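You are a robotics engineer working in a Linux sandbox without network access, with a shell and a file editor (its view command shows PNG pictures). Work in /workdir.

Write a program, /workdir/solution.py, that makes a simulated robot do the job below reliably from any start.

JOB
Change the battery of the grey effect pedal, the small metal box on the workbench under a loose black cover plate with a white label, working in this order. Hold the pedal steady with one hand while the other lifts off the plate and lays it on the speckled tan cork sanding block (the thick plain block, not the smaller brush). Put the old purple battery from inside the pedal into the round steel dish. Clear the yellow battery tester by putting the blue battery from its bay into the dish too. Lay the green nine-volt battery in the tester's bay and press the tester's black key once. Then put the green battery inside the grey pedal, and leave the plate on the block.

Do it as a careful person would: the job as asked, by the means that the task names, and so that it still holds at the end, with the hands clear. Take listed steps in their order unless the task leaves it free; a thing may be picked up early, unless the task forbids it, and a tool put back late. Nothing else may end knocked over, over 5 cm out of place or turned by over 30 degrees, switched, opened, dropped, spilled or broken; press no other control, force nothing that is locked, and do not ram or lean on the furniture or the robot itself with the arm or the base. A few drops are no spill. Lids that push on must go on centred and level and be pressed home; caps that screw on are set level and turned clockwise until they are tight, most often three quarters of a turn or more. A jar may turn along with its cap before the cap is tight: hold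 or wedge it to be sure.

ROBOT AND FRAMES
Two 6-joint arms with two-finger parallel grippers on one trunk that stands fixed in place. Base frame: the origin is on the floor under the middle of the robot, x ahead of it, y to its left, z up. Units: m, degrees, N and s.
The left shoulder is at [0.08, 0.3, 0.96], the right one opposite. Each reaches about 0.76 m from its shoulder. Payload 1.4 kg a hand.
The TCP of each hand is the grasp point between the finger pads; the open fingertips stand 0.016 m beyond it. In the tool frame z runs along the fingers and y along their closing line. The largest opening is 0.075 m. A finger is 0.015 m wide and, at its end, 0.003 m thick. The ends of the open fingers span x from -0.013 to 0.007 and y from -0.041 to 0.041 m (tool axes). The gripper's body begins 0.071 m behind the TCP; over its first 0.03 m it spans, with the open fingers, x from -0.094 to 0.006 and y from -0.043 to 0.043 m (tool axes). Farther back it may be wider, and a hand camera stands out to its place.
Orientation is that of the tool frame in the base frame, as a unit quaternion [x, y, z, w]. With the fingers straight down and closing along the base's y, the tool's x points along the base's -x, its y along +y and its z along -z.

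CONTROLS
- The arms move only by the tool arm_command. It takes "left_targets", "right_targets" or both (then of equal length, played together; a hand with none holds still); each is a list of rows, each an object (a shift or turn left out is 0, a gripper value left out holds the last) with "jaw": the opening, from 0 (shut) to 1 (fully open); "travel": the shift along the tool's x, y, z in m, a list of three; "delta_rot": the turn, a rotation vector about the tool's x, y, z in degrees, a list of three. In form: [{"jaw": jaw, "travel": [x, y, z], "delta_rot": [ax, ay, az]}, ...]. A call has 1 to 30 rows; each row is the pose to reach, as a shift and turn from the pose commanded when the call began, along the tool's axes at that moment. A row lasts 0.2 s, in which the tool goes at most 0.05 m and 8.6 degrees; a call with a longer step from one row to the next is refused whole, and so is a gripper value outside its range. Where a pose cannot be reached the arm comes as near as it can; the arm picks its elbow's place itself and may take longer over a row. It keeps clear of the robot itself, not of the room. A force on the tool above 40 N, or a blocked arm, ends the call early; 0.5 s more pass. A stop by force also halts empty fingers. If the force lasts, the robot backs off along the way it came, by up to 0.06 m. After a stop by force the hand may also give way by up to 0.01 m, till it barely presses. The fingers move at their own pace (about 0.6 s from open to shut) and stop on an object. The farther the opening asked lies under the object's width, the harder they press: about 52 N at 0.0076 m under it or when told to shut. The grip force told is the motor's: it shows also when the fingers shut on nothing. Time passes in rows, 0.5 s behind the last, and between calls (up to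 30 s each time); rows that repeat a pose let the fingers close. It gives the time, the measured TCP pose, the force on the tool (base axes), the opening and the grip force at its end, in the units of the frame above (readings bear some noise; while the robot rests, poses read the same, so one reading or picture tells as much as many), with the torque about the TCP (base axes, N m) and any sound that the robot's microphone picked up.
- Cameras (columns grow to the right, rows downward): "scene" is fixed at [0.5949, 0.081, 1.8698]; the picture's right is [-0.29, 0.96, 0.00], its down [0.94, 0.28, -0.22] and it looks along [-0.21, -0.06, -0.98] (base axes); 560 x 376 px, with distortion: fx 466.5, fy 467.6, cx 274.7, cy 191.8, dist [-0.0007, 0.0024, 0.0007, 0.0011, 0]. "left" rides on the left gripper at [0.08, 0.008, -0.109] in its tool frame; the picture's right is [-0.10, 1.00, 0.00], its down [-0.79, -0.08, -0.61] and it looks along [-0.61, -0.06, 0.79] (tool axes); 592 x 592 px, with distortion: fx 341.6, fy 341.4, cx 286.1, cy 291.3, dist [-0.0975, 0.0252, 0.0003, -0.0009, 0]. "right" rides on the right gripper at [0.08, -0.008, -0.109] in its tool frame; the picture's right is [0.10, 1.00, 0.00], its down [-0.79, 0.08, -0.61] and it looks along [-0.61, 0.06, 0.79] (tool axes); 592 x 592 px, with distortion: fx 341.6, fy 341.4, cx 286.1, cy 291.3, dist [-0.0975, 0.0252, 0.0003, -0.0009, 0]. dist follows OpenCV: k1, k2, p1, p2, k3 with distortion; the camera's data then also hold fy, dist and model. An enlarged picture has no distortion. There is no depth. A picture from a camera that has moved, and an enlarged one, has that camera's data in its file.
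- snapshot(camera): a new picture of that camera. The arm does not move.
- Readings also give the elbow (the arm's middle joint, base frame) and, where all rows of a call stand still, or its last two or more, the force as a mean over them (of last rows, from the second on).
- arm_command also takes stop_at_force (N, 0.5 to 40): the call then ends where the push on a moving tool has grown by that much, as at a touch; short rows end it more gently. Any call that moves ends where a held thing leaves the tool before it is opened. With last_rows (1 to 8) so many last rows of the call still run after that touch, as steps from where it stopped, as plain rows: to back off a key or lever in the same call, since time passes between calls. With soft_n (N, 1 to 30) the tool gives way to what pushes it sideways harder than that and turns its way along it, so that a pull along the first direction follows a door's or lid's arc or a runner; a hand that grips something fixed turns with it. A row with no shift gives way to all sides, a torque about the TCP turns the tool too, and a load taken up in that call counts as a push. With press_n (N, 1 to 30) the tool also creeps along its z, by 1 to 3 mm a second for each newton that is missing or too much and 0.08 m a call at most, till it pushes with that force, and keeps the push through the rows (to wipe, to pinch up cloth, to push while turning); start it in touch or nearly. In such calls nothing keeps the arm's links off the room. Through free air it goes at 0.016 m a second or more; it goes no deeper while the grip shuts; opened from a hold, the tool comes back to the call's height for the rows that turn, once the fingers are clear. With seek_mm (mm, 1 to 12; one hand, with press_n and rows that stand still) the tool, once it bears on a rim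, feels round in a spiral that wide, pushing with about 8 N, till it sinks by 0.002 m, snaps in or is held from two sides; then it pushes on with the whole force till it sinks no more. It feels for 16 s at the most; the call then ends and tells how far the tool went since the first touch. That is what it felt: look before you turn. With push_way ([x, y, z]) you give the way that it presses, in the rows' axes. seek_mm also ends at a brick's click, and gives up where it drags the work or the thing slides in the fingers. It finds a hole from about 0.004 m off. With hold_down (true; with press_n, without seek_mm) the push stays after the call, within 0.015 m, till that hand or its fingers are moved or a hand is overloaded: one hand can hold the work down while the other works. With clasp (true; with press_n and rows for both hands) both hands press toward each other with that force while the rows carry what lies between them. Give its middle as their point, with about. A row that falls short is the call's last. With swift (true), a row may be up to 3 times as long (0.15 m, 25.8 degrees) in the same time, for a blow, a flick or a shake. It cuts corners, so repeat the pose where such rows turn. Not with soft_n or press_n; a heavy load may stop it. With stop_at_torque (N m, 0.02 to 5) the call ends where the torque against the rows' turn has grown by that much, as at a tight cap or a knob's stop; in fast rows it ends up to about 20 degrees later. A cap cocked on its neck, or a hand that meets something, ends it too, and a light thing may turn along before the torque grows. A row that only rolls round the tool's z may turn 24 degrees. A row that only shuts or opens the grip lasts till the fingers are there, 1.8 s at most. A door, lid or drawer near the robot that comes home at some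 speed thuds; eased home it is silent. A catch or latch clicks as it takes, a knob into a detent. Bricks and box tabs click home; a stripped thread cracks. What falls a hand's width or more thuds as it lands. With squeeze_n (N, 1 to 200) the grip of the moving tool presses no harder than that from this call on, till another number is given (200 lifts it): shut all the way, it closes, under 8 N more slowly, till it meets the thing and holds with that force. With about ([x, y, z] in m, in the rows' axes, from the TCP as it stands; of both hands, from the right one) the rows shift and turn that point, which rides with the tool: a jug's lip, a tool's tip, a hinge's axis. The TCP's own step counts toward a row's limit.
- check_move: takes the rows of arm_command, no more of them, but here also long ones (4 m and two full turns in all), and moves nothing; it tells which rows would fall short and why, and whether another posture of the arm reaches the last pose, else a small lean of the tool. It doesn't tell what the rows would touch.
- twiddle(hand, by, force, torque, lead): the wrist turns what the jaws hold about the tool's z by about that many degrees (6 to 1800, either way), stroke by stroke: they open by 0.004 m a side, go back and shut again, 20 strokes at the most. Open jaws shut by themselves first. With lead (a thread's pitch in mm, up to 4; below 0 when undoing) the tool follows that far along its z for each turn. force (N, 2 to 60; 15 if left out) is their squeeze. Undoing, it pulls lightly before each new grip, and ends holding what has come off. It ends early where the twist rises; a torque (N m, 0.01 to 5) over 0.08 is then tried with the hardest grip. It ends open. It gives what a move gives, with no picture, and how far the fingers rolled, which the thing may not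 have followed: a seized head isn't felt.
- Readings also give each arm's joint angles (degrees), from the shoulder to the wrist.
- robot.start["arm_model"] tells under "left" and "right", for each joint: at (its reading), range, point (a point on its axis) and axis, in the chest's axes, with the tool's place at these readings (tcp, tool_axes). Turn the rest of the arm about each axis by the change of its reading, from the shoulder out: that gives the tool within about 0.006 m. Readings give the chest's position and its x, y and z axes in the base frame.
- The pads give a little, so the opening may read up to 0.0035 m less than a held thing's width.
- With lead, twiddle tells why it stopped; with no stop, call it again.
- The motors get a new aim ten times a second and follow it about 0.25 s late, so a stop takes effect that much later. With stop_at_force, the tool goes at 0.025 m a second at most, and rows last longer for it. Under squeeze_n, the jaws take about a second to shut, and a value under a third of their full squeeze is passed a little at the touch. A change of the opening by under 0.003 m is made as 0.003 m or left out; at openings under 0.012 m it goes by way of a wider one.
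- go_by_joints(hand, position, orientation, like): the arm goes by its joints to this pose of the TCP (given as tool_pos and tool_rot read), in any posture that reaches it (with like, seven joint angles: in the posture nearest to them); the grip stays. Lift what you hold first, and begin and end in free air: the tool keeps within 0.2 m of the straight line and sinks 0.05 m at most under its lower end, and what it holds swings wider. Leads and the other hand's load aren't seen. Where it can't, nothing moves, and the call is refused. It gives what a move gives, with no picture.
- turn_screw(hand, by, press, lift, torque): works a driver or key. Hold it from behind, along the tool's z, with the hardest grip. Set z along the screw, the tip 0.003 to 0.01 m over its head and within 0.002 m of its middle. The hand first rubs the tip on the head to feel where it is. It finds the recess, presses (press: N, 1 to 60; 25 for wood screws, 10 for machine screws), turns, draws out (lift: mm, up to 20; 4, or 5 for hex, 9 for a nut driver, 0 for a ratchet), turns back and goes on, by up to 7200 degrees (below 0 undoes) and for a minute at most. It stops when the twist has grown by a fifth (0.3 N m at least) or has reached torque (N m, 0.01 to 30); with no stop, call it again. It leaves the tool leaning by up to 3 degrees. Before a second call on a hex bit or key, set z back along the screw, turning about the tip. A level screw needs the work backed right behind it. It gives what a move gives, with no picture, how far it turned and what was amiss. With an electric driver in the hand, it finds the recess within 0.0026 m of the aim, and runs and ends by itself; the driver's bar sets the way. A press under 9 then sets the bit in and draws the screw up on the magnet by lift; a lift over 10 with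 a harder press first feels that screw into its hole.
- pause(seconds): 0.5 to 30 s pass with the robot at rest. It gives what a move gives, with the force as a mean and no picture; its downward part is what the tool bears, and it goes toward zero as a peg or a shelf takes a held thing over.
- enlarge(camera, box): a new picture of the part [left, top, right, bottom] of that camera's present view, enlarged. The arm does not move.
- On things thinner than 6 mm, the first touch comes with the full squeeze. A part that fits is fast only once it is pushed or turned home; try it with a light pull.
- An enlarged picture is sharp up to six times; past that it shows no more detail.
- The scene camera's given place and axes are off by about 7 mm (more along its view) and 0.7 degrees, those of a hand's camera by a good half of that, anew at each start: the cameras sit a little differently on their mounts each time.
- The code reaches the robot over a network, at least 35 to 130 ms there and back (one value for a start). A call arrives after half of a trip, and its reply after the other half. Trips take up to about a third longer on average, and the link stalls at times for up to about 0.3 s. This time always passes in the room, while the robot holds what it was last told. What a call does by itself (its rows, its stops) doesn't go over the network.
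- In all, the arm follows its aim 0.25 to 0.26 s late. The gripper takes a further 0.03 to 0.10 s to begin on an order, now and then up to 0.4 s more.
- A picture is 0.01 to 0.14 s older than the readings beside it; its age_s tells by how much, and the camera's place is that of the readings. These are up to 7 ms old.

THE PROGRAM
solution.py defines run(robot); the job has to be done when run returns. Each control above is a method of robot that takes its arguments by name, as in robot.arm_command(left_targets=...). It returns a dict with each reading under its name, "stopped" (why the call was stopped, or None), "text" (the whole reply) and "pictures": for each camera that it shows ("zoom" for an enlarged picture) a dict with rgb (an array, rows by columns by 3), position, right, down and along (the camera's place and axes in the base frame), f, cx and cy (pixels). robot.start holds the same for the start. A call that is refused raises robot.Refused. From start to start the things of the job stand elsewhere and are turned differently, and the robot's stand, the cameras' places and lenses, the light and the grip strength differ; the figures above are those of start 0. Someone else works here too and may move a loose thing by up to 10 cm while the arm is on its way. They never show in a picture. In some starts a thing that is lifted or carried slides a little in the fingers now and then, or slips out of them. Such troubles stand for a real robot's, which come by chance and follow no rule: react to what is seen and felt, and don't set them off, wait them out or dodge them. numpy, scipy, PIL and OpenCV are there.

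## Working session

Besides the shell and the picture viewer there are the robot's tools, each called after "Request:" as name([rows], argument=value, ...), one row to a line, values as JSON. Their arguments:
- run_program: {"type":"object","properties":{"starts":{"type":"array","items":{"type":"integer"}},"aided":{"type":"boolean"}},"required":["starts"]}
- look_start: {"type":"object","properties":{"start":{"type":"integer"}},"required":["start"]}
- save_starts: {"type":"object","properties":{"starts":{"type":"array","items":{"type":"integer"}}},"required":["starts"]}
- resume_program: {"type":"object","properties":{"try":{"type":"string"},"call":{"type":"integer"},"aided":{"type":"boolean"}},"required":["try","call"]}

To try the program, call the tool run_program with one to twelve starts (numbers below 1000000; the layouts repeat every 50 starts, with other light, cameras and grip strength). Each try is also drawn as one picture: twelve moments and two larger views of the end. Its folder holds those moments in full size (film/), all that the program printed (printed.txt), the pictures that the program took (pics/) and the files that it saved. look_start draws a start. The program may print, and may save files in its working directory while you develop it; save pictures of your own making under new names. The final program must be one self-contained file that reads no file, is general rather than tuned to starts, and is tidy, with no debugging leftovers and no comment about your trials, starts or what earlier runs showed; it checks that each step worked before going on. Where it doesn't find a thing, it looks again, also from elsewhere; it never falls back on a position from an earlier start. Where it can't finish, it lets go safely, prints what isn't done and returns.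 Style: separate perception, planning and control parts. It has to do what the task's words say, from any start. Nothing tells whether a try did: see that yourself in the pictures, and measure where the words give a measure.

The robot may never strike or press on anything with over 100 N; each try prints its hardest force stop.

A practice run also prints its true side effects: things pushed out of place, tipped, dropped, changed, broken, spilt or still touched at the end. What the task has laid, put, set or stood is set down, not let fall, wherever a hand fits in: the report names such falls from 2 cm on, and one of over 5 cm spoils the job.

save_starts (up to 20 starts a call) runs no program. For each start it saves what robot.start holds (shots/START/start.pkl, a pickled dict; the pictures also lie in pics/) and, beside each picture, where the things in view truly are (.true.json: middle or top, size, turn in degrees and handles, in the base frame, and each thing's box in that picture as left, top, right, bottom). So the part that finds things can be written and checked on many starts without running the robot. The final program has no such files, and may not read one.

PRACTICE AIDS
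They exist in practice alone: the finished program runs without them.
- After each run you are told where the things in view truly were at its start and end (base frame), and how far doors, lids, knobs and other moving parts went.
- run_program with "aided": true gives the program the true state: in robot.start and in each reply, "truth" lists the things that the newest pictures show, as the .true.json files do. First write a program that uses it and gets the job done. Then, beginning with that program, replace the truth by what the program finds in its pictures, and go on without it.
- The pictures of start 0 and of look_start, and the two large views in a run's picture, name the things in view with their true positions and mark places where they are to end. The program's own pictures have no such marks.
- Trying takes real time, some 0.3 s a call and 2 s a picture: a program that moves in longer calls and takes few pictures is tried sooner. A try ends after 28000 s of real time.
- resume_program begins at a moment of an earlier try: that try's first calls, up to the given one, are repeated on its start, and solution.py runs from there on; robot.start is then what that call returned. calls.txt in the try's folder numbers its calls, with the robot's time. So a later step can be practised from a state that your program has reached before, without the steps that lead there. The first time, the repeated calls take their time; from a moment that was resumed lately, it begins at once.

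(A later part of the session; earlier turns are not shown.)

```bash
cd /workdir; cat src/34_scene.py
```

```text
# ======================================================================================
# Perception: keeping track of the things
# ======================================================================================

class Scene:
    """Where the things of the job are believed to be."""

    def __init__(self):
        self.pedal, self.plate = Thing("pedal", pedal_shape()), Thing("plate", plate_shape())
        self.tester, self.block = Thing("tester", tester_shape()), Thing("block", block_shape())
        self.dish = Thing("dish", dish_shape())
        self.purple, self.blue, self.green = self.batteries = [
            Thing(f"{colour} battery", battery_shape(colour)) for colour in ("purple", "blue", "green")]
        self.things = [self.plate, self.pedal, self.tester, self.block, self.dish, *self.batteries]

    def standing(self, *but):
        return [t for t in self.things if t.pose is not None and not t.held and t not in but]

    def covered(self, thing):
        """Whether the plate lies over a thing."""
        if self.plate.pose is None or thing.pose is None or self.plate.held:
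            return False
        offset = self.plate.pose.p - thing.pose.p
        return np.linalg.norm(offset[:2]) < 0.04 and offset[2] > 0.01

    def exposed(self):
        """The things worth looking for: not those in a hand or under the plate."""
        for thing in self.things:
            hidden = (thing is self.block and self.covered(thing)
                      or thing is self.purple and self.covered(self.pedal))
            if not thing.held and not hidden:
                yield thing

    def loose(self, thing):
        """Whether a thing may lie on others, in any attitude."""
        return thing in self.batteries or (thing is self.plate and thing.pose is not None)

    def support(self, xy, *but):
        """The height of the uppermost surface at a place."""
        heights = BENCH + np.arange(140) * 0.5 * MM
        column = np.c_[np.tile(xy[:2], (len(heights), 1)), heights]
        solid = [heights[t.shape.distance(t.pose.local(column)) < 0.2 * MM] for t in self.standing(*but)]
        return np.concatenate([[BENCH], *solid]).max()

    def skyline(self, xy, radius, *but):
        """The top of the tallest thing within a radius of a place."""
        tops = [BENCH]
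        for thing in self.standing(*but):
            beside = np.abs(thing.pose.local([*xy[:2], thing.pose.p[2]])) - thing.shape.extent
            if np.linalg.norm(np.maximum(beside, 0)) < radius:
                tops.append(thing.top)
        return max(tops)

    def floors(self, thing, pose):
        """Heights on which a thing may lie level: under its middle, and under all of it."""
        if thing is self.plate:
            return [self.skyline(pose.p, MM, thing)]
        spots = [pose.p, *pose(np.array(list(itertools.product((-0.8, 0.8), repeat=3))) * thing.shape.extent)]
        heights = [self.support(spot, thing) for spot in spots]
        return sorted({heights[0], max(heights)})

    def settled(self, thing):
        """The level pose on a surface that is nearest to where the thing is believed to be."""
        axes, half = upright(thing)
        frame = thing.pose @ axes
        z = min(self.floors(thing, thing.pose) + half[2], key=lambda z: abs(z - frame.p[2]))
        return Pose((*frame.p[:2], z), turn(Z, frame.yaw)) @ axes.inverse()

    @staticmethod
    def borne_out(fit, thing):
        if fit.seen[thing.name] < 14:
            return False
        if thing.shape.colour is None:
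            return fit.quality(thing) >= 0.52
        return fit.quality(thing) >= 0.6 and fit.colouring(thing) > 0.3

    def track(self, view, camera_spread, screens=(), close=True):
        """Match a picture with the beliefs; gives the fit, the things in it, and those missing.

        Only a close picture moves a belief. `screens` are further things that hide others.
        """
        others = self.standing() + list(screens)
        subjects = [t for t in self.standing() if len(Edges(view, view.pose, t, others)) >= 14
                    and not (close and np.linalg.norm(t.pose.p - view.pose.p) > 0.42)]
        fit, missing = None, []
        while subjects:
            last, fit = fit, Fit(view, camera_spread,
                                 [(t, t.doubt if close else t.doubt + ROUGH) for t in subjects],
                                 [t for t in others if t not in subjects])
            if last is None:
                fit.search()
            else:
                fit.poses = [last.camera] + [last.pose_of(thing) for thing in subjects]
                fit.refine((3, 2, 1.5, 1.5))
            found = [thing for thing in subjects if self.borne_out(fit, thing)]
            missing += [t for t in subjects if t not in found and fit.quality(t) < 0.35
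                        and fit.seen[t.name] >= 20 and fit.shown[t.name] > 0.4]
            if found == subjects:
                level = np.diag([0, 0, 1, 1, 1, 0])
                for thing in found * close:
                    thing.pose, thing.trust = fit.pose_of(thing), max(thing.trust, fit.quality(thing))
                    thing.doubt = FINE + level @ fit.covariance(thing) @ level
                return fit, found, missing
            subjects = found
        return None, [], missing

    def find(self, thing, view, camera, screens=(), least=0.0):
        """Look all over a picture for a match of at least this quality; tells if there is one."""
        others, best = self.standing(thing) + list(screens), (0, None)
        for odds, pose, doubt in self._guesses(thing, view, camera):
            fit = Fit(view, spread(0, 0), [(thing.at(pose), doubt)], others, camera)
            fit.search(draws=16 if doubt is TUMBLED else 8, keep=2)
            quality, shown = fit.quality(thing), fit.shown[thing.name]
            merit = odds + quality * min(1, 0.7 + shown / 2) - 0.004 * fit.cost
            if (merit > best[0] and shown > 0.3 + 0.3 * thing.trust and quality >= least
                    and self.borne_out(fit, thing) and not self._clashes(thing, fit.pose_of(thing))):
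                best = merit, fit
                if merit > 0.87:
                    break
        if best[1] is None:
            return False
        self._adopt(thing, best[1].pose_of(thing), best[1].covariance(thing))
        return True

    def _clashes(self, thing, pose):
        """Whether a pose would put a thing well inside another that has been measured."""
        core = pose(0.6 * thing.shape.balls[:, :3])
        return self.loose(thing) and any(
            other.measured and other.shape.distance(other.pose.local(core)).min() < -2 * MM
            for other in self.standing(thing))

    def _adopt(self, thing, pose, doubt):
        """Believe a pose, the way round that is likeliest, and level if it is nearly so."""
        twins = [pose @ twin for twin in thing.shape.twins]
        if thing.pose is not None:
            twins.sort(key=lambda twin: twin.gap(thing.pose)[1])
        elif thing is self.pedal and self.plate.pose is not None:
            twins.sort(key=lambda twin: twin.local(self.plate.pose.p)[0])
        thing.pose, thing.doubt, thing.trust = twins[0], ROUGH + doubt, 0.0
        if self.loose(thing) and np.less(thing.pose.gap(self.settled(thing)), (6 * MM, 6)).all():
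            thing.pose, thing.doubt = self.settled(thing), ROUGH

    def _guesses(self, thing, view, camera):
        """Poses that the thing may have in a picture: (bonus for being likely, pose, spread)."""
        shape, level, loose = thing.shape, spread(4 * MM, 6, 0, 0), self.loose(thing)
        for pose in self._first_guesses(thing):
            yield 0.15 * (loose and thing.pose is None), pose, level
        if thing.pose is not None:
            yield -0.05 * (abs(thing.pose.R[2, 2]) < 0.7), thing.pose, thing.doubt + level
            for pose in self._leanings(thing, camera) if shape.colour else ():
                yield -0.04, pose, spread(3 * MM, 6, 1.5 * MM, 4)
        floor = BENCH + (0.015 if loose else 2 * self.pedal.shape.foot * (thing is self.plate))
        top = floor + shape.foot + shape.extent[2]
        spots = [spot for spot in Overhead(view, camera, top).spots(shape) if spot[0] > 0.25]
        if not loose:
            for _, x, y, yaw in spots:
                yield 0.0, Pose((x, y, floor + shape.foot), turn(Z, yaw)), level
            return
        sides = [np.eye(3), turn(X, 90), turn(Y, 90), turn(Y, -90)] if shape.colour else [np.eye(3)]
        for side, (_, x, y, yaw) in itertools.product(sides, spots[:3]):
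            R, height = turn(Z, yaw) @ side, np.abs(side[2]) @ shape.extent
            sight = np.array([x, y, top]) - camera.p

            def over(level_of_floor):
                return Pose(camera.p + sight * (level_of_floor + height - camera.p[2]) / sight[2], R)
            floors = {floor for z in (BENCH, 0.895, 0.91, 0.925) for floor in self.floors(thing, over(z))}
            for floor in sorted(floors):
                if any(abs(floor - z) < MM for z in self.floors(thing, over(floor))):
                    yield -0.05 * (side[2, 2] < 0.5), over(floor), level
            if abs(side[2, 0]) < 0.5:
                yield -0.12 - 0.05 * (side[2, 2] < 0.5), over(np.mean(list(floors)) + 3 * MM), TUMBLED

    def _leanings(self, thing, camera):
        """Poses on the line of sight to a battery in which both its sides rest on something."""
        others, balls, axes = self.standing(thing), thing.shape.balls, upright(thing)[0]
        level = turn(Z, (thing.pose @ axes).yaw)
        step = unit(camera.p - thing.pose.p) * MM
        for k, sign in itertools.product((0, 1), (1, -1)):
            side, rests = axes.local(balls[:, :3])[:, 1 - k], []
            for angle in range(8, 40, 4):
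                pose = Pose(thing.pose.p - 8 * step, turn(level[:, k], sign * angle) @ level @ axes.R.T)
                while clearance(balls, pose, others) < -0.3 * MM:
                    pose = pose.shifted(step)
                gap = max(clearance(balls[half], pose, others) for half in (side > MM, side < -MM))
                rests.append((gap, angle, pose))
            if min(rests)[0] < 2 * MM:
                yield min(rests)[2]

    def _first_guesses(self, thing):
        """Where the task's words put a thing: under the plate, in the pedal or in the bay."""
        if thing is self.pedal and self.plate.pose is not None:
            under = Pose([*self.plate.pose.p[:2], BENCH + thing.shape.foot], turn(Z, self.plate.pose.yaw))
            return [under @ Pose(X * x * MM) for x in (24, -24, 12, -12, 0)]
        if thing is self.purple and self.pedal.pose is not None:
            return [self.pedal.pose @ Pose(COMPARTMENT + Z * thing.shape.foot, turn(Z, -90))]
        if thing is self.blue and self.tester.pose is not None:
            return [self.tester.pose @ Pose(BAY + Z * thing.shape.foot)]
        return []

    @staticmethod
    def read_print(battery, view, camera):
        """Turn the belief about a battery end for end if the print on its face says so."""
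        word = np.array([(x, y, 8.5) for x in (-16, -14, -12, -10, 9, 11, 13) for y in (3, 4.5, 6)]) * MM
        pose = battery.pose @ Pose(R=turn(X, 180 * (battery.pose.R[2, 2] < -0.5)))
        poses = [pose @ twin for twin in battery.shape.twins]
        pixels = np.array([view.project(pose(word), camera) for pose in poses])
        shown = view.shows(pixels).all(0)
        if shown.sum() >= 8 and pose.R[:, 2] @ unit(camera.p - pose.p) > 0.3:
            here, there = view.sample(view.rgb.min(-1), pixels[:, shown]).mean(1)
            battery.pose = poses[int(there > 1.1 * here)]

    @staticmethod
    def bare_places(view, camera):
        """Places on the bare bench, each with its distance from anything else in the picture."""
        chart = Overhead(view, camera, BENCH)
        valid, wood = chart.look("valid") > 0.5, chart.look("wood")
        bare = cv2.medianBlur(np.uint8((wood > 0.5) | ~valid), 5)
        room = cv2.distanceTransform(bare, cv2.DIST_L2, 5) * chart.CELL * valid
        # The bench begins at the row from which on most of what is in view is wood.
        share = wood[:, 40:-40].sum(1) / np.maximum(valid[:, 40:-40].sum(1), 1)
        edge = np.argmax(np.cumsum(0.4 - share[:140]))
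        room = np.minimum(room, 0.7 * chart.CELL * (np.arange(len(room)) - edge)[:, None])
        return [(chart.CORNER + chart.CELL * np.array([i, j]), room[i, j])
                for i in range(40, 200, 8) for j in range(110, 370, 8) if room[i, j] > 0.028]


class Calibration:
    """Where a tool truly is: offsets of the joints and a twist, learned from its camera."""

    def __init__(self, model):
        self.model, self.state, self.last = model, np.zeros(12), None
        self.cov = np.zeros((12, 12))
        self.cov[:6, :6] = np.diag(np.square([0.3, 0.7, 0.9, 1.3, 1.3, 2.0]))
        self.cov[6:, 6:] = spread(11 * MM, 1.0, 6 * MM)
        self.map_shifts = []

    def pose(self, q):
        return self.model.forward(q + self.state[:6])[0].nudged(self.state[6:])

    def solve(self, poses):
        """Joint readings at which the tool truly has these poses, and their margins."""
        back = Rotation.from_rotvec(-self.state[9:]).as_matrix()
        q, margin = self.model.inverse(poses.p.reshape(-1, 3) - self.state[6:9],
                                       back @ poses.R.reshape(-1, 3, 3))
        shape = poses.p.shape[:-1]
        return (q - self.state[:6]).reshape(*shape, 6), margin.reshape(shape)

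    def spare(self, poses):
        """The margins of the arm itself, which can be at full stretch when its readings are not.

        All beliefs share a level shift from the base frame; the readings, on average, do not.
        """
        shift = np.mean(self.map_shifts or [np.zeros(3)], 0) * [1, 1, 0]
        margin = self.model.inverse(poses.p.reshape(-1, 3) - shift, poses.R.reshape(-1, 3, 3))[1]
        return margin.reshape(poses.p.shape[:-1])

    def _slopes(self, q, point):
        tool, slopes = self.model.slopes(q + self.state[:6])
        slopes = np.hstack([slopes, np.eye(6)])
        slopes[:3] += np.cross(slopes[3:].T, point - self.pose(q).p).T
        return slopes

    def expect(self, q, camera):
        """The spread of the camera's pose; it has grown with the way since the last picture."""
        way = 1.0 if self.last is None else min(1.0, np.linalg.norm(q - self.last) / 30)
        self.cov[6:, 6:] += spread((0.6 + 1.0 * way) * MM, 0.08 + 0.3 * way)
        self.last, slopes = q, self._slopes(q, camera.p)
        return slopes @ self.cov @ slopes.T

    def learn(self, q, fit):
        slopes = self._slopes(q, fit.priors[0].p)
        before, after = slopes @ self.cov @ slopes.T, fit.covariance()
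        gain = self.cov @ slopes.T @ np.linalg.inv(before)
        self.state = self.state + gain @ fit.priors[0].twist_to(fit.camera)
        self.cov = self.cov - gain @ (before - after) @ gain.T
        self.map_shifts.append(self.pose(q).p - self.model.forward(q)[0].p)
```

```bash
cd /workdir; cat src/64_lookout.py src/70_job.py
```

```text
# ======================================================================================
# Control: both hands, and getting the cameras to where they see
# ======================================================================================

class Crew:
    """The two hands, which keep out of each other's way."""

    def __init__(self, robot, planner):
        self.planner, self.holder = planner, None
        self.left, self.right = self.hands = Hand(robot, "left"), Hand(robot, "right")

    def free(self):
        return [hand for hand in self.hands if hand is not self.holder]

    def idle(self):
        return [hand for hand in self.free() if hand.load is None]

    def carrier(self):
        return next((hand for hand in self.hands if hand.load is not None), None)

    def fixed(self):
        """The hand that stays where it is, as an obstacle."""
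        return [self.holder.obstacle()] if self.holder else []

    def screens(self, hand):
        return [other.obstacle() for other in self.hands if other is not hand]

    def travel(self, hand, q):
        """Over everything to a place above `q`, once the other hand is out of the way."""
        self.park(*(other for other in self.idle() if other is not hand))
        self._travel(hand, q)

    def _travel(self, hand, q):
        route = self.planner.route(hand, q, self.screens(hand))
        hand.follow(route, 0.15 if hand.load is None else 0.11)

    def park(self, *hands):
        for hand in hands:
            rest = Pose((0.27, 0.34 * hand.sign, 1.06), lean(0, 15))
            if hand.pose.gap(rest)[0] > 0.04:
                self._travel(hand, hand.angles(rest))

    def withdraw(self, hand):
        """Straight up till the fingers and their load are over the things around them."""
        height = self.planner.headroom(hand.pose, hand.tip_balls())
        if height > 0:
            hand.rise(height + 2 * MM)


class Lookout:
    """Takes pictures and keeps the scene and the hands' calibrations up to date."""

    SWEEP = [(0.44, 0.12), (0.44, -0.12), (0.56, 0.2), (0.56, -0.2), (0.42, 0.32), (0.42, -0.32),
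             (0.54, 0.02), (0.54, -0.02), (0.64, 0.3), (0.64, -0.3), (0.62, 0.08), (0.62, -0.08)]

    def __init__(self, robot, scene, planner, crew):
        self.robot, self.scene, self.planner, self.crew = robot, scene, planner, crew
        self.gains, self.last = None, None

    def look(self, hand, *wanted):
        """One picture from a hand: it places the hand, its load and the things in view.

        Gives the things that it shows; those `wanted` or missing are sought all over it.
        """
        scene, view, screens = self.scene, hand.view(), self.crew.screens(hand)
        if hand.load is not None:
            hand.check_grip(view, scene.standing())
            screens.append(hand.load)
        camera_spread = hand.calibration.expect(hand.drive.q, view.pose)
        fit, seen, missing = scene.track(view, camera_spread, screens)
        camera, found = fit.camera if fit else view.pose, []
        for thing in scene.things:
            if thing in missing:
                thing.doubt, thing.trust = thing.doubt + ROUGH, min(thing.trust, 0.62)
            quality = fit.quality(thing) if thing in seen else 0.0
            if thing in missing or thing in wanted and (not quality or max(quality, thing.trust) < 0.86):
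                least = min(0.85, max(thing.trust, 0.62 * (thing not in wanted)) + 0.05)
                found.append(scene.find(thing, view, camera, screens, max(least, quality + 0.05)))
        if any(found):
            fit, seen, _ = scene.track(view, camera_spread, screens)
        if fit:
            hand.calibration.learn(hand.drive.q, fit)
            self.last = view, fit.camera
        if hand.load is not None:
            hand.load.pose = hand.pose @ hand.grip.inverse()
        return seen

    def survey(self):
        """A picture from the fixed camera, with the idle hands out of it; gives what it shows."""
        scene = self.scene
        self.crew.park(*self.crew.idle())
        view = View(self.robot.snapshot(camera="scene")["pictures"]["scene"],
                    1.0 if self.gains is None else self.gains)
        for hand in self.crew.hands:
            hand.hide_in(view)
        if self.gains is None:
            self.gains = view.balance()
        fit, seen, _ = scene.track(view, spread(3 * MM, 0.2), close=False)
        camera = fit.camera if fit else view.pose
        if len(self.crew.idle()) == 2:
            self.planner.places = scene.bare_places(view, camera)
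        return seen + [thing for thing in scene.exposed() if thing not in seen
                       and scene.find(thing, view, camera, least=0.68 * thing.measured)]

    def look_at(self, point, thing, distance, swing=0.0, hand=None):
        """Look at a point with the given hand or the nearer one; tells if the thing is seen.

        Where no arm gets that close, it looks from farther off.
        """
        carrier = self.crew.carrier()
        viewers = sorted([carrier] if carrier else self.crew.free(),
                         key=lambda h: (h is not hand, -h.sign * point[1]))
        for farther, viewer in itertools.product((0, 0.04, 0.08, 0.13), viewers):
            q = self.planner.viewpoint(viewer, point, distance + farther, swing, self.crew.fixed())
            if q is not None:
                self.crew.travel(viewer, q)
                return thing in self.look(viewer, thing)
        return False

    def inspect(self, thing, hand=None):
        """Measure a thing from close by, seeking it all over the bench if need be."""
        for point, distance, swing in self._leads(thing):
            thing.trust = 0.0
            if self.look_at(point, thing, distance, swing, hand):
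                if (np.linalg.norm(thing.pose.p - point) < 0.04 and distance < 0.15
                        or self.look_at(thing.pose.p, thing, 0.105, 0.0, hand)):
                    if thing in self.scene.batteries:
                        self.scene.read_print(thing, *self.last)
                    return
        raise Stuck(f"the {thing.name} cannot be found")

    def _leads(self, thing):
        """Points to look at, each with a distance and a swing of the hand."""
        if thing.pose is not None:
            yield thing.pose.p, 0.105, 0
            thing.doubt = thing.doubt + ROUGH
        self.survey()
        for distance, swing in ((0.105, 0), (0.13, 50), (0.09, -50)):
            if thing.pose is not None:
                yield thing.pose.p, distance, swing
        for swing, (x, y) in itertools.product((0, 45), self.SWEEP):
            yield np.array([x, y, BENCH]), 0.16, swing

    def get_ready(self):
        """Raise the hands, find the things from above, and calibrate each hand's camera."""
        crew = self.crew
        for hand in crew.hands:
            if hand.pose.p[2] < 0.98:
                hand.go(Pose((0.28, 0.3 * hand.sign, 1.0), lean(0, 4)), 0.12)
        self.survey()
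        for hand in crew.hands:
            for x, y in ((0.46, 0.1), (0.5, 0.24), (0.46, 0.34)):
                crew.travel(hand, self.planner.viewpoint(hand, np.array([x, y * hand.sign, BENCH]), 0.16))
                if hand.calibrate_mount():
                    break
            self.look(hand)


# ======================================================================================
# Control: the job
# ======================================================================================

class Job:
    """The steps of the battery change; each checks its result and may be tried again."""

    def __init__(self, robot):
        self.robot, self.scene = robot, Scene()
        self.planner = Planner(self.scene)
        self.crew = Crew(robot, self.planner)
        self.lookout = Lookout(robot, self.scene, self.planner, self.crew)
        self.false_alarms, self.hold_opening, self.key_pressed = 0, None, False

    def persist(self, step, *arguments):
        """Carry out a step; after a mishap, draw back, take stock and begin it again."""
        self.false_alarms, mishap = 0, None
        for _ in range(9):
            try:
                if mishap:
                    self.recover(mishap)
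                return step(*arguments)
            except (Mishap, self.robot.Refused) as error:
                mishap = error
                print(f"Trying again: {error.args[0]}.")
        raise Stuck(mishap.args[0])

    def recover(self, mishap):
        if isinstance(mishap, Slip):
            lost = mishap.args[1]
            lost.pose, lost.fell = self.scene.settled(lost), True
        for hand in self.crew.free():
            self.crew.withdraw(hand)
        if isinstance(mishap, Misplaced):
            self.false_alarms += 1
            self.lookout.survey()

    def setback(self, hand, reason):
        """A mishap that speaks against the hand's present pose."""
        self.planner.setbacks.append(hand.pose)
        return Mishap(reason)

    def approach(self, move, aim, tolerance, last_gap):
        """Line the hand up over aim(), which is asked anew after each look.

        It looks from on high, from just over the things nearby, and from `last_gap` over the aim.
        """
        hand, anchor, planned = move.hand, move.anchor, aim()
        wanted = [anchor] * (anchor in self.scene.things)
        entry = max(last_gap, self.planner.headroom(planned, hand.tip_balls()))

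        def check():
            self.lookout.look(hand, *wanted)
            shift, angle = aim().gap(planned)
            if shift > 0.015 or angle > 10 or wanted and not anchor.measured and self.false_alarms < 3:
                self.planner.setbacks.append(planned)
                raise Misplaced(f"the {anchor.name} is not where it was")

        self.crew.travel(hand, hand.angles(planned.raised(entry)))
        check()
        hand.follow([hand.angles(aim().raised(entry))], 0.06)
        for gap in (entry, last_gap) if entry > last_gap + 8 * MM else (entry,):
            if gap < entry:
                hand.lower(aim().raised(gap).p, slack=np.inf)
            for _ in range(5):
                check()
                if hand.steer(aim().raised(gap), tolerance):
                    break

    def pick(self, move):
        hand, thing, run_up = move.hand, move.anchor, self.planner.run_up(move)

        def aim():
            return thing.pose @ move.tool.shifted(run_up)

        hand.open(move.opening)
        depth = thing.top - lowest(hand.tip_balls(), aim())
        spare = (move.opening - width_at(thing, move.tool)) / 2
        tolerance = 1.2 * MM if run_up.any() else float(np.clip(spare / 3, 0.6 * MM, 1.2 * MM))
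        self.approach(move, aim, tolerance, depth + 6 * MM)
        short = hand.lower(aim().p, max(0.0, 7.5 * MM - depth), depth / 3)
        if short > max(0.55 * depth, 1.8 * MM) or run_up.any() and not self.slide_in(move, -run_up):
            thing.doubt = thing.doubt + TOUCHED
            raise self.setback(hand, f"the fingers do not get round the {thing.name}")
        lift = self.planner.lift(thing, thing.pose)
        hand.take(thing, 60)
        hand.rise(lift)

    def slide_in(self, move, way):
        """Step level along `way` till the fingers are round the thing; tells if they get there."""
        hand, thing, ahead = move.hand, move.anchor, move.anchor.pose.R @ unit(way)
        for _ in range(math.ceil(np.linalg.norm(way) / 0.007) + 4):
            self.lookout.look(hand, thing)
            goal = thing.pose @ move.tool
            rest = (goal.p - hand.pose.p) @ ahead
            if rest < 3 * MM and (np.abs(hand.miss(goal)[[0, 2]]) < 4 * MM).all():
                return True
            hand.trim(goal.shifted(-ahead * rest), 0.8 * MM)
            hand.go(Pose(goal.p - ahead * max(0.0, rest - 8 * MM), hand.pose.R), 0.025, free=False)
            thing.doubt = thing.doubt + spread(1.5 * MM, 2, 0, 0)
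        return False

    def put(self, hand, stop, goal):
        """Set the hand's load down at a stop on the way to the goal, or at the goal itself."""
        thing, balls = hand.load, hand.load.shape.balls
        self.lookout.look(hand)
        choice = self.planner.set_down(self.crew.free(), hand, stop, goal, self.crew.fixed())
        if choice is None:
            raise Stuck(f"there is no place for the {thing.name}")
        move, stop = choice
        spot = move.tool @ hand.grip.inverse()

        def aim(R=None):
            """The planned tool pose, shifted for how the load now sits in the fingers."""
            tool, wanted = move.anchor.pose @ move.tool, move.anchor.pose @ spot
            tool = Pose(tool.p, tool.R if R is None else R)
            actual = tool @ hand.grip.inverse()
            return tool.shifted([*(wanted.p - actual.p)[:2], lowest(balls, wanted) - lowest(balls, actual)])

        rest = move.anchor.pose @ spot
        drop = lowest(balls, rest) - self.scene.support(rest.p)
        self.approach(move, aim, stop.tolerance, self.planner.lift(thing, rest))
        if hand.lower(aim(hand.pose.R).p, 4 * MM * (drop < 2 * MM), 3 * MM) > 5.5 * MM:
            raise self.setback(hand, f"the {thing.name} meets something on its way down")
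        hand.open(move.opening)
        thing.pose, thing.fell = self.scene.settled(thing), False
        self.crew.withdraw(hand)

    def move(self, thing, goal):
        """Get a thing to its goal, and see that it is there."""
        crew, lookout, hand = self.crew, self.lookout, self.crew.carrier()
        for detours in range(6):
            stop = None
            if not thing.held:
                self.release_pedal()
                lookout.inspect(thing, hand)
                if goal.anchor.pose is not None and goal.met(thing) and not thing.fell:
                    return
            if not goal.anchor.measured:
                lookout.inspect(goal.anchor)
            if thing is self.scene.plate and not thing.held:
                self.lift_plate(goal)
            if not thing.held:
                carry = self.planner.next_carry(crew.hands, thing, goal, detours)
                if carry is None and goal.met(thing):
                    return
                if carry is None:
                    raise Stuck(f"no hand can take the {thing.name} to the {goal.anchor.name}")
                pick, stop = carry
                self.pick(pick)
            hand = crew.carrier()
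            self.put(hand, stop, goal)
        raise Stuck(f"the {thing.name} does not get to the {goal.anchor.name}")

    def lift_plate(self, goal):
        """Hold the pedal and take the plate. Once that is off, it may be taken without a hold."""
        if not self.scene.pedal.measured:
            self.lookout.inspect(self.scene.pedal)
        pair = self.planner.hold_and_pick(self.crew.hands, goal)
        if pair:
            self.hold_pedal(pair[0])
            self.pick(pair[1])
        elif self.scene.covered(self.scene.pedal):
            raise Stuck("the pedal cannot be held while its plate is lifted")

    def hold_pedal(self, move):
        """Pinch the pedal. Shut all the way on a corner, the fingers could wring it round."""
        crew, hand, pedal = self.crew, move.hand, move.anchor
        corner = abs(move.tool.R[1, 1]) > 0.2
        least, push = (9 * MM, 2.5 * MM) if corner else (0.0, 0.0)
        self.lookout.inspect(pedal, hand)
        hand.open(move.opening)
        self.approach(move, lambda: pedal.pose @ move.tool, 1.5 * MM, 16 * MM)
        if hand.lower((pedal.pose @ move.tool).p, push, 2.5 * MM - push / 2) > 4 * MM - push / 2:
            raise self.setback(hand, "the fingers do not get round the pedal's wall")
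        hand.drive.jaws(least, 12)
        for thing in (pedal, self.scene.plate):
            thing.doubt = thing.doubt + ROUGH
        if not least + 1.3 * MM < hand.drive.opening < move.opening - 2 * MM:
            hand.open(move.opening)
            raise self.setback(hand, "the fingers missed the pedal's wall")
        crew.holder, self.hold_opening = hand, move.opening

    def release_pedal(self):
        hand, self.crew.holder = self.crew.holder, None
        if hand is not None:
            hand.open(self.hold_opening)
            self.scene.pedal.doubt = ROUGH
            self.crew.withdraw(hand)

    def test_battery(self):
        """Lay the green battery in the bay and press the key; its click tells that it went down."""
        tester = self.scene.tester
        if self.key_pressed:
            return
        bay = InBay(self.scene, tester)
        self.move(self.scene.green, bay)
        move = min(filter(None, map(self.planner.press, self.crew.hands)), key=lambda m: m.cost, default=None)
        if move is None:
            raise Stuck("no hand reaches the tester's key")
        hand = move.hand
        hand.open(0.0)
        self.approach(move, lambda: tester.pose @ move.tool, 1.2 * MM, 9 * MM)
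        if not bay.met(self.scene.green):
            raise Misplaced("the green battery is no longer in the bay")
        hand.drive.sounds.clear()
        try:
            for push in (12 * MM, 24 * MM):
                if not any("click" in sound for sound in hand.drive.sounds):
                    hand.lower((tester.pose @ move.tool).p, push, np.inf)
            pressed_at = hand.pose
            hand.rise(0.02)
        finally:
            self.key_pressed = any("click" in sound for sound in hand.drive.sounds)
        if not self.key_pressed:
            self.planner.setbacks.append(pressed_at)
            raise Mishap("the key did not click")

    def review(self, goals):
        """See from above that all is where it was put, and mend what is not."""
        seen = self.lookout.survey()
        for thing, goal in goals:
            if thing not in seen or not goal.met(thing):
                self.move(thing, goal)

    def clear_hands(self):
        """Set down whatever is held, let go of the pedal and draw the hands back."""
        carrier = self.crew.carrier()
        if carrier:
            try:
                self.put(carrier, None, OnBench(self.scene, self.planner.stops(carrier.pose.p)))
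            except (Mishap, Stuck):
                if carrier.load is not None:
                    self.put_down_here(carrier)
        self.release_pedal()
        self.crew.park(*self.crew.idle())

    def put_down_here(self, hand):
        gap = lowest(hand.balls(), hand.pose) - self.scene.support(hand.load.pose.p)
        hand.lower(hand.pose.p - Z * gap, push=6 * MM)
        hand.open(min(OPENING, hand.drive.opening + 8 * MM))
        self.crew.withdraw(hand)

    def steps(self):
        """What is to be done, in its order: (words, method, arguments)."""
        scene = self.scene
        goals = [(scene.plate, OnBlock(scene, scene.block)), (scene.purple, InDish(scene, scene.dish)),
                 (scene.blue, InDish(scene, scene.dish)), (scene.green, InPedal(scene, scene.pedal))]
        return [("look over the bench", self.lookout.get_ready, ()),
                ("hold the pedal and lay its plate on the block", self.move, goals[0]),
                ("put the purple battery into the dish", self.move, goals[1]),
                ("put the blue battery into the dish", self.move, goals[2]),
                ("test the green battery", self.test_battery, ()),
                ("put the green battery into the pedal", self.move, goals[3]),
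                ("check the result", self.review, (goals,))]

    def run(self):
        to_do = self.steps()
        try:
            while to_do:
                self.persist(to_do[0][1], *to_do[0][2])
                to_do.pop(0)
        except Stuck as reason:
            print(f"Stopping: {reason}.")
        try:
            self.persist(self.clear_hands)
        except Stuck:
            to_do.append(("draw the hands back",))
        print("Not done: " + "; ".join(step[0] for step in to_do) if to_do else "The battery is changed.")


def run(robot):
    Job(robot).run()
```

```bash
cd /workdir; cat src/32_search.py src/40_arm_model.py src/41_goals.py
```

```text
# ======================================================================================
# Perception: finding a thing anywhere on the bench
# ======================================================================================

class Overhead:
    """A picture redrawn as a map of a level plane (rows along x, columns along y)."""

    CORNER, CELLS, CELL = np.array([0.20, -0.48]), (260, 480), 2 * MM

    def __init__(self, view, camera, z):
        fine = np.stack(np.indices(2 * np.array(self.CELLS)), -1) * self.CELL / 2 + self.CORNER
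        points = np.concatenate([fine - self.CELL / 4, np.full(fine.shape[:2] + (1,), z)], -1)
        pixels = view.project(points, camera)
        sight = unit(points - camera.p)
        self.valid = view.shows(pixels) & (sight @ camera.R[:, 2] > 0.3) & (sight[..., 2] < -0.2)
        self.rgb, self.z = view.sample(view.rgb, pixels), z
        self._looks = {}

    def _coarse(self, image):
        return cv2.resize(np.float32(image), self.CELLS[::-1], interpolation=cv2.INTER_AREA)

    def look(self, name):
        """How much each cell has of a look, from 0 to 1."""
        if name not in self._looks:
            self._looks[name] = self._coarse(self._look(name) * self.valid)
        return self._looks[name]

    def _look(self, name):
        if name == "valid":
            return self.valid
        rgb = cv2.GaussianBlur(self.rgb, (0, 0), 1.0)
        if name in TINTS:
            return tint(rgb, name)
        warm, yellow, light = CHANNELS["warm"](rgb), CHANNELS["yellow"](rgb), rgb.mean(-1)
        bench = self.valid & (warm > 0.5)
        if not bench.any():
            return np.zeros_like(light)
        wood_warm, wood_yellow, wood_light = (np.median(v[bench]) for v in (warm, yellow, light))
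        tan, light = ramp(warm / wood_warm, 0.45, 0.7), light / wood_light
        if name == "yellow":
            return ramp(yellow - wood_yellow, 0.35, 0.7)
        if name == "wood":
            return tan * ramp(yellow - wood_yellow, 0.7, 0.35)
        if name == "dark":
            return ramp(light, 0.9, 0.65) * (1 - tan)
        if name == "pale":
            return ramp(light, 0.55, 0.85) * (1 - tan)
        blue = cv2.GaussianBlur(self.rgb[..., 1:].mean(-1), (0, 0), 0.8) / wood_light
        bends = [np.abs(cv2.filter2D(blue, -1, np.outer(*k))) for k in itertools.permutations(
            ([0, 0, 0, 1, 0, 0, 0], [-1, 0, 0, 2, 0, 0, -1]))]
        rough = cv2.medianBlur(np.float32(cv2.blur(np.minimum(*bends), (5, 5))), 5)
        return ramp(rough / np.median(rough[bench]), 1.5, 3.5) * tan * ramp(light, 0.6, 0.9)

    def spots(self, shape, count=4):
        """The places where the shape's patches fit best: (score, x, y, yaw), best first."""
        reach = int(np.linalg.norm(shape.extent[:2]) / self.CELL) + 12
        u, v = np.mgrid[-reach:reach + 1, -reach:reach + 1] * self.CELL / MM
        yaws = np.arange(0, shape.period, 15)
        scores = np.zeros((len(yaws), *self.CELLS), np.float32)
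        for score, c, s in zip(scores, np.cos(np.radians(yaws)), np.sin(np.radians(yaws))):
            x, y = c * u + s * v, c * v - s * u
            for look, weight, area, hole in shape.patches:
                mask = np.float32(area(x, y) & ~hole(x, y))
                total, seen = (cv2.filter2D(self.look(name), -1, mask / mask.sum(),
                                            borderType=cv2.BORDER_CONSTANT) for name in (look, "valid"))
                score += weight * total / np.maximum(seen, 0.7 if weight > 0 else 0.2)
        found = []
        for _ in range(count):
            k, i, j = np.unravel_index(scores.argmax(), scores.shape)
            found.append((float(scores[k, i, j]), *(self.CORNER + self.CELL * np.array([i, j])), yaws[k]))
            near = np.hypot(*(np.indices(self.CELLS).T - (i, j)).T) * self.CELL < shape.extent[0]
            scores[(np.abs(wrap(yaws - yaws[k], shape.period)) <= 45)[:, None, None] & near] = -1
        return found


# ======================================================================================
# Planning: the arm's geometry
# ======================================================================================

class Kinematics:
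    """A turret, three pitch joints in one plane, a wrist that swings out of it, and a roll."""

    def __init__(self, model, chest):
        self.joints = [k for k, axis in enumerate(model["axis"]) if np.linalg.norm(axis) > 0.5]
        self.at = np.array(model["at"])[self.joints]
        self.limits = np.array(model["range"])[self.joints]
        self.points = chest(np.array(model["point"])[self.joints])
        self.axes = unit(np.array(model["axis"])[self.joints] @ chest.R.T)
        self.tool = chest @ Pose(model["tcp"],
                                 Rotation.from_matrix(np.array(model["tool_axes"]).T).as_matrix())
        wrist = self.points[5] + self.axes[5] * (self.axes[5] @ (self.points[4] - self.points[5]))
        self.wrist_in_tool = self.tool.local(wrist)
        outward = np.cross(self.axes[1], Z)
        shoulder, elbow, knuckle, centre = (
            complex((p - self.points[0]) @ outward, p[2]) for p in (*self.points[1:4], wrist))
        self.shoulder, self.links = shoulder, np.array([elbow - shoulder, knuckle - elbow])
        self.last_link = centre - knuckle
        self.signs = np.array([np.sign(self.axes[0, 2]), 1, 1, 1,
                               np.sign(np.cross(self.axes[4], self.tool.R[:, 2]) @ self.axes[1]),
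                               np.sign(self.axes[5] @ self.tool.R[:, 2])])
        self.pitch_at = np.angle(complex(self.tool.R[:, 2] @ outward, self.tool.R[2, 2]))
        self.zero = self._angles(self.tool.p[None], self.tool.R[None])[0][0]

    def forward(self, q):
        """The tool's pose, and a point on each joint's axis with that axis."""
        moved, points, axes = Pose(), [], []
        for point, axis, angle in zip(self.points, self.axes, q - self.at):
            points.append(moved(point))
            axes.append(moved.R @ axis)
            R = turn(axis, angle)
            moved = moved @ Pose(point - R @ point, R)
        return moved @ self.tool, np.array(points), np.array(axes)

    def slopes(self, q):
        """The tool's pose, and its twist for a degree of each joint."""
        tool, points, axes = self.forward(q)
        return tool, np.radians(np.vstack([np.cross(axes, tool.p - points).T, axes.T]))

    def spine(self, q):
        """Points along the middle of the arm from the elbow to the wrist, and of the hand."""
        tool, points, _ = self.forward(q)
        wrist = tool(self.wrist_in_tool)
        return (np.vstack([np.linspace(points[2], points[3], 12), np.linspace(points[3], wrist, 4)]),
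                np.linspace(wrist, tool([-0.015, 0, -0.06]), 6))

    def jostling(self, q, obstacles):
        """The cost of coming near the other arm, which the robot would not allow."""
        others = [thing.spine for thing in obstacles if thing.spine]
        if not others:
            return 0.0
        arm, hand = self.spine(q)
        gap = min(min(cdist(np.vstack([arm, hand]), a).min(), cdist(arm, h).min()) for a, h in others)
        return (max(0.0, 0.17 - gap) / 0.015) ** 2 if gap > 0.138 else np.inf

    def _angles(self, p, R):
        wrist = p + R @ self.wrist_in_tool
        flat = (wrist - self.points[0]) * [1, 1, 0]
        outward = unit(flat)
        normal, along = np.cross(Z, outward), R[:, :, 2]
        pitch = np.arctan2(along[:, 2], (along * outward).sum(1))
        span = (np.linalg.norm(flat, axis=1) + 1j * wrist[:, 2] - self.shoulder
                - self.last_link * np.exp(1j * (pitch - self.pitch_at)))
        a, b = np.abs(self.links)
        cosine = (np.abs(span) ** 2 + a * a - b * b) / (2 * a * np.abs(span))
        upper = a * np.exp(1j * (np.angle(span) + np.arccos(np.clip(cosine, -1, 1))))
        first, second = -np.angle(upper), -np.angle(span - upper)
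        hinge = np.cross(along, normal)
        angles = np.stack([np.arctan2(outward[:, 1], outward[:, 0]), first, second - first,
                           -pitch - second, np.arcsin((along * normal).sum(1)),
                           np.arctan2((hinge * R[:, :, 1]).sum(1), -(hinge * R[:, :, 0]).sum(1))], 1)
        return np.degrees(angles), np.abs(cosine) - 1

    def inverse(self, p, R):
        """Joint angles for arrays of poses, and how many degrees each keeps from its limits."""
        angles, excess = self._angles(p, R)
        middle = self.limits.mean(1)
        q = middle + wrap(self.at + self.signs * (angles - self.zero) - middle)
        margin = np.minimum(q - self.limits[:, 0], self.limits[:, 1] - q).min(1)
        return q, np.minimum(margin, -excess * 600)


def finger_section(z):
    """Back edge (x) and thickness of a finger at z along the tool, in mm."""
    return (np.interp(z, [-55, -48, -32, 16], [-94, -72, -49, -5]),
            np.interp(z, [-62, -14, 16], [23, 7, 3]))


@functools.lru_cache(64)
def hand_balls(opening, side):
    """Balls (x, y, z, radius) that cover a hand, in its tool frame; the fingers are points."""
    half, balls = opening / MM / 2, []
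    for z in (*np.arange(16, -21, -3), -26, -33, -40, -48, -55, -62, -71):
        back, thick = finger_section(z)
        for x, y, s in itertools.product(np.linspace(6.5, back, 3 if z > -10 else 5),
                                         (0, thick), (1, -1)):
            balls.append((x, s * (half + y), z, 0))
    balls += [(x, y, -84, 16) for x in np.linspace(-80, -8, 5) for y in np.linspace(-34, 34, 4)]
    balls += [(-44, 0, z, 36) for z in (-115, -145, -175, -205)]
    balls += [(x, 0, -124, 12) for x in (0, 20, 40, 60)] + [(88, 8 * side, -122, 22)]
    return np.array(balls) * MM


def clearance(balls, pose, things, cap=0.03, floor=True):
    """The least gap between balls carried at `pose` and the things or the bench."""
    points, radii = pose(balls[:, :3]), balls[:, 3]
    gap = min(cap, (points[:, 2] - radii).min() - BENCH) if floor else cap
    for thing in things:
        local = thing.pose.local(points)
        near = (np.abs(local) < thing.shape.extent + (radii + gap)[:, None]).all(1) if gap > 0 else []
        if np.any(near):
            gap = min(gap, (thing.shape.distance(local[near]) - radii[near]).min())
    return gap


def hand_shape(opening, side):
    """A hand as boxes, for the other hand to keep away from."""
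    half, shape = opening / MM / 2, Shape()
    for low, high in ((-4, 16), (-18, -4), (-32, -18), (-46, -32), (-72, -46)):
        back, thick = finger_section(low)
        shape.box((back, 6.5), (-half - thick, half + thick), (low, high))
    shape.box((-96, 8), (-50, 50), (-100, -70))
    shape.box((-85, -5), (-40, 40), (-260, -100)).box((-5, 70), (-10, 10), (-136, -112))
    return shape.box((68, 108), (8 * side - 20, 8 * side + 20), (-142, -102)).done()


# ======================================================================================
# Planning: where things are to go
# ======================================================================================

class Goal:
    """Where a thing may be set down, in the frame of an anchor, and whether it is there.

    It may be let go tilted (degrees) or a little high (mm), at a cost. `flat` asks for a thing
    that lies on its broad face.
    """

    tilts, drops, tolerance, flat = (-16, -8, 8, 16), (0, 3, 6), 1.0 * MM, False

    def __init__(self, scene, anchor):
        self.scene, self.anchor, self._spots = scene, anchor, None

    def forget(self):
        self._spots = None

    def spots(self, thing):
        """Costs and poses of the thing at the moment of letting go."""
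        if self._spots is None:
            costs, spots = [], []
            leans = [(0, 0), *itertools.product(self.tilts, (0, 1))]
            for (cost, rest), (tilt, axis) in itertools.product(self.rests(thing), leans):
                spot = rest @ Pose(R=turn(upright(thing.at(rest))[0].R[:, axis], tilt))
                sunk = lowest(thing.shape.balls, rest) - lowest(thing.shape.balls, spot)
                costs += [cost + (tilt / 12) ** 2 + drop / 6 for drop in self.drops]
                spots += [spot.raised(sunk + drop * MM) for drop in self.drops]
            self._spots = np.array(costs), Pose.stack(spots)
        return self._spots

    @staticmethod
    def lying(thing, x, y, floor, yaw):
        """The thing with the same face up as now, and its length turned by `yaw`."""
        axes, half = upright(thing)
        length = axes.R[np.argmax(np.abs(axes.R[:, :2]) @ half[:2]), :2]
        yaw -= math.degrees(math.atan2(length[1], length[0]))
        return Pose((x, y, floor + half[2]), turn(Z, yaw)) @ axes.inverse()

    def crowding(self, thing, rest, room):
        """A cost that grows as the thing comes within `room` of others."""
        gap = clearance(thing.shape.balls, self.anchor.pose @ rest,
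                        self.scene.standing(thing, self.anchor), room, floor=False)
        return 2 * (1 - gap / room) ** 2 if gap > 2 * MM else np.inf

    def offset(self, thing):
        return self.anchor.pose.local(thing.pose.p)


class OnBlock(Goal):
    tilts, drops, tolerance = (-5, 5), (0,), 2.0 * MM

    def rests(self, thing):
        for yaw, x, y in itertools.product(range(0, 360, 30), (0, -10, 10), (0, -3, 3)):
            rest = self.lying(thing, x * MM, y * MM, self.anchor.shape.extent[2], yaw)
            cost = (yaw % 180 > 0) * 2.5 + abs(x) / 12 + abs(y) / 8 + self.crowding(thing, rest, 0.01)
            if cost < np.inf:
                yield cost, rest

    def met(self, thing):
        return (np.abs(self.offset(thing) - Z * 0.0165) < [0.03, 0.018, 0.006]).all()


class InDish(Goal):
    drops, tolerance = (0,), 3 * MM

    def rests(self, thing):
        places = [(0, 0)] + [26 * MM * turn(Z, angle)[:2, 0] for angle in range(0, 360, 45)]
        for (x, y), yaw in itertools.product(places, range(0, 360, 30)):
            rest = self.lying(thing, x, y, DishShape.BOTTOM * MM, yaw)
            far = np.linalg.norm(rest(thing.shape.balls[:, :3])[:, :2], axis=1).max()
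            cost = (max(0, 1 - (DishShape.FLOOR * MM - far) / 0.012) + 1.5 * (x == y == 0)
                    + self.crowding(thing, rest, 0.015))
            if cost < np.inf:
                yield cost, rest

    def met(self, thing):
        offset = self.offset(thing)
        return np.linalg.norm(offset[:2]) < DishShape.FLOOR * MM - 0.006 and offset[2] < 0.02


class InBay(Goal):
    tilts, flat = (-7, 7), True

    def rests(self, thing):
        """Best with the terminals toward the tester's contacts."""
        return [(0.0, self.lying(thing, *BAY, 0)), (9.0, self.lying(thing, *BAY, 180))]

    def met(self, thing):
        return (np.abs(self.offset(thing) - BAY - Z * 0.0085) < [0.007, 0.007, 0.003]).all()


class InPedal(Goal):
    flat = True

    def rests(self, thing):
        """Best the same way round as the old battery lay."""
        return [(cost + abs(skew) / 10, self.lying(thing, *COMPARTMENT, yaw + skew))
                for cost, yaw in ((0.0, -90), (1.0, 90)) for skew in (0, -10, 10, -20, 20)]

    def met(self, thing):
        return (np.abs(self.offset(thing) - Z * 0.002) < [0.05, 0.026, 0.008]).all()


class OnBench(Goal):
    """Bare places (cost, xy, yaw) at which to change the grip or the hand."""

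    tilts, drops, tolerance = (-8, 8), (0,), 3 * MM

    def __init__(self, scene, places):
        super().__init__(scene, Thing("bench", None, Pose(Z * BENCH)))
        self.places = places

    def rests(self, thing):
        for cost, xy, yaw in self.places:
            rest = self.lying(thing, *xy, 0, yaw)
            cost += self.crowding(thing, rest, 0.012)
            if cost < np.inf:
                yield cost, rest


class RolledFlat(OnBench):
    """Bare places at which to lay a thing that stands on a narrow face onto a broad one."""

    tilts = (-28, -14, 14, 28)

    def rests(self, thing):
        for side in (0, 180):
            yield from super().rests(thing.at(Pose(thing.pose.p, turn(X, side))))
```

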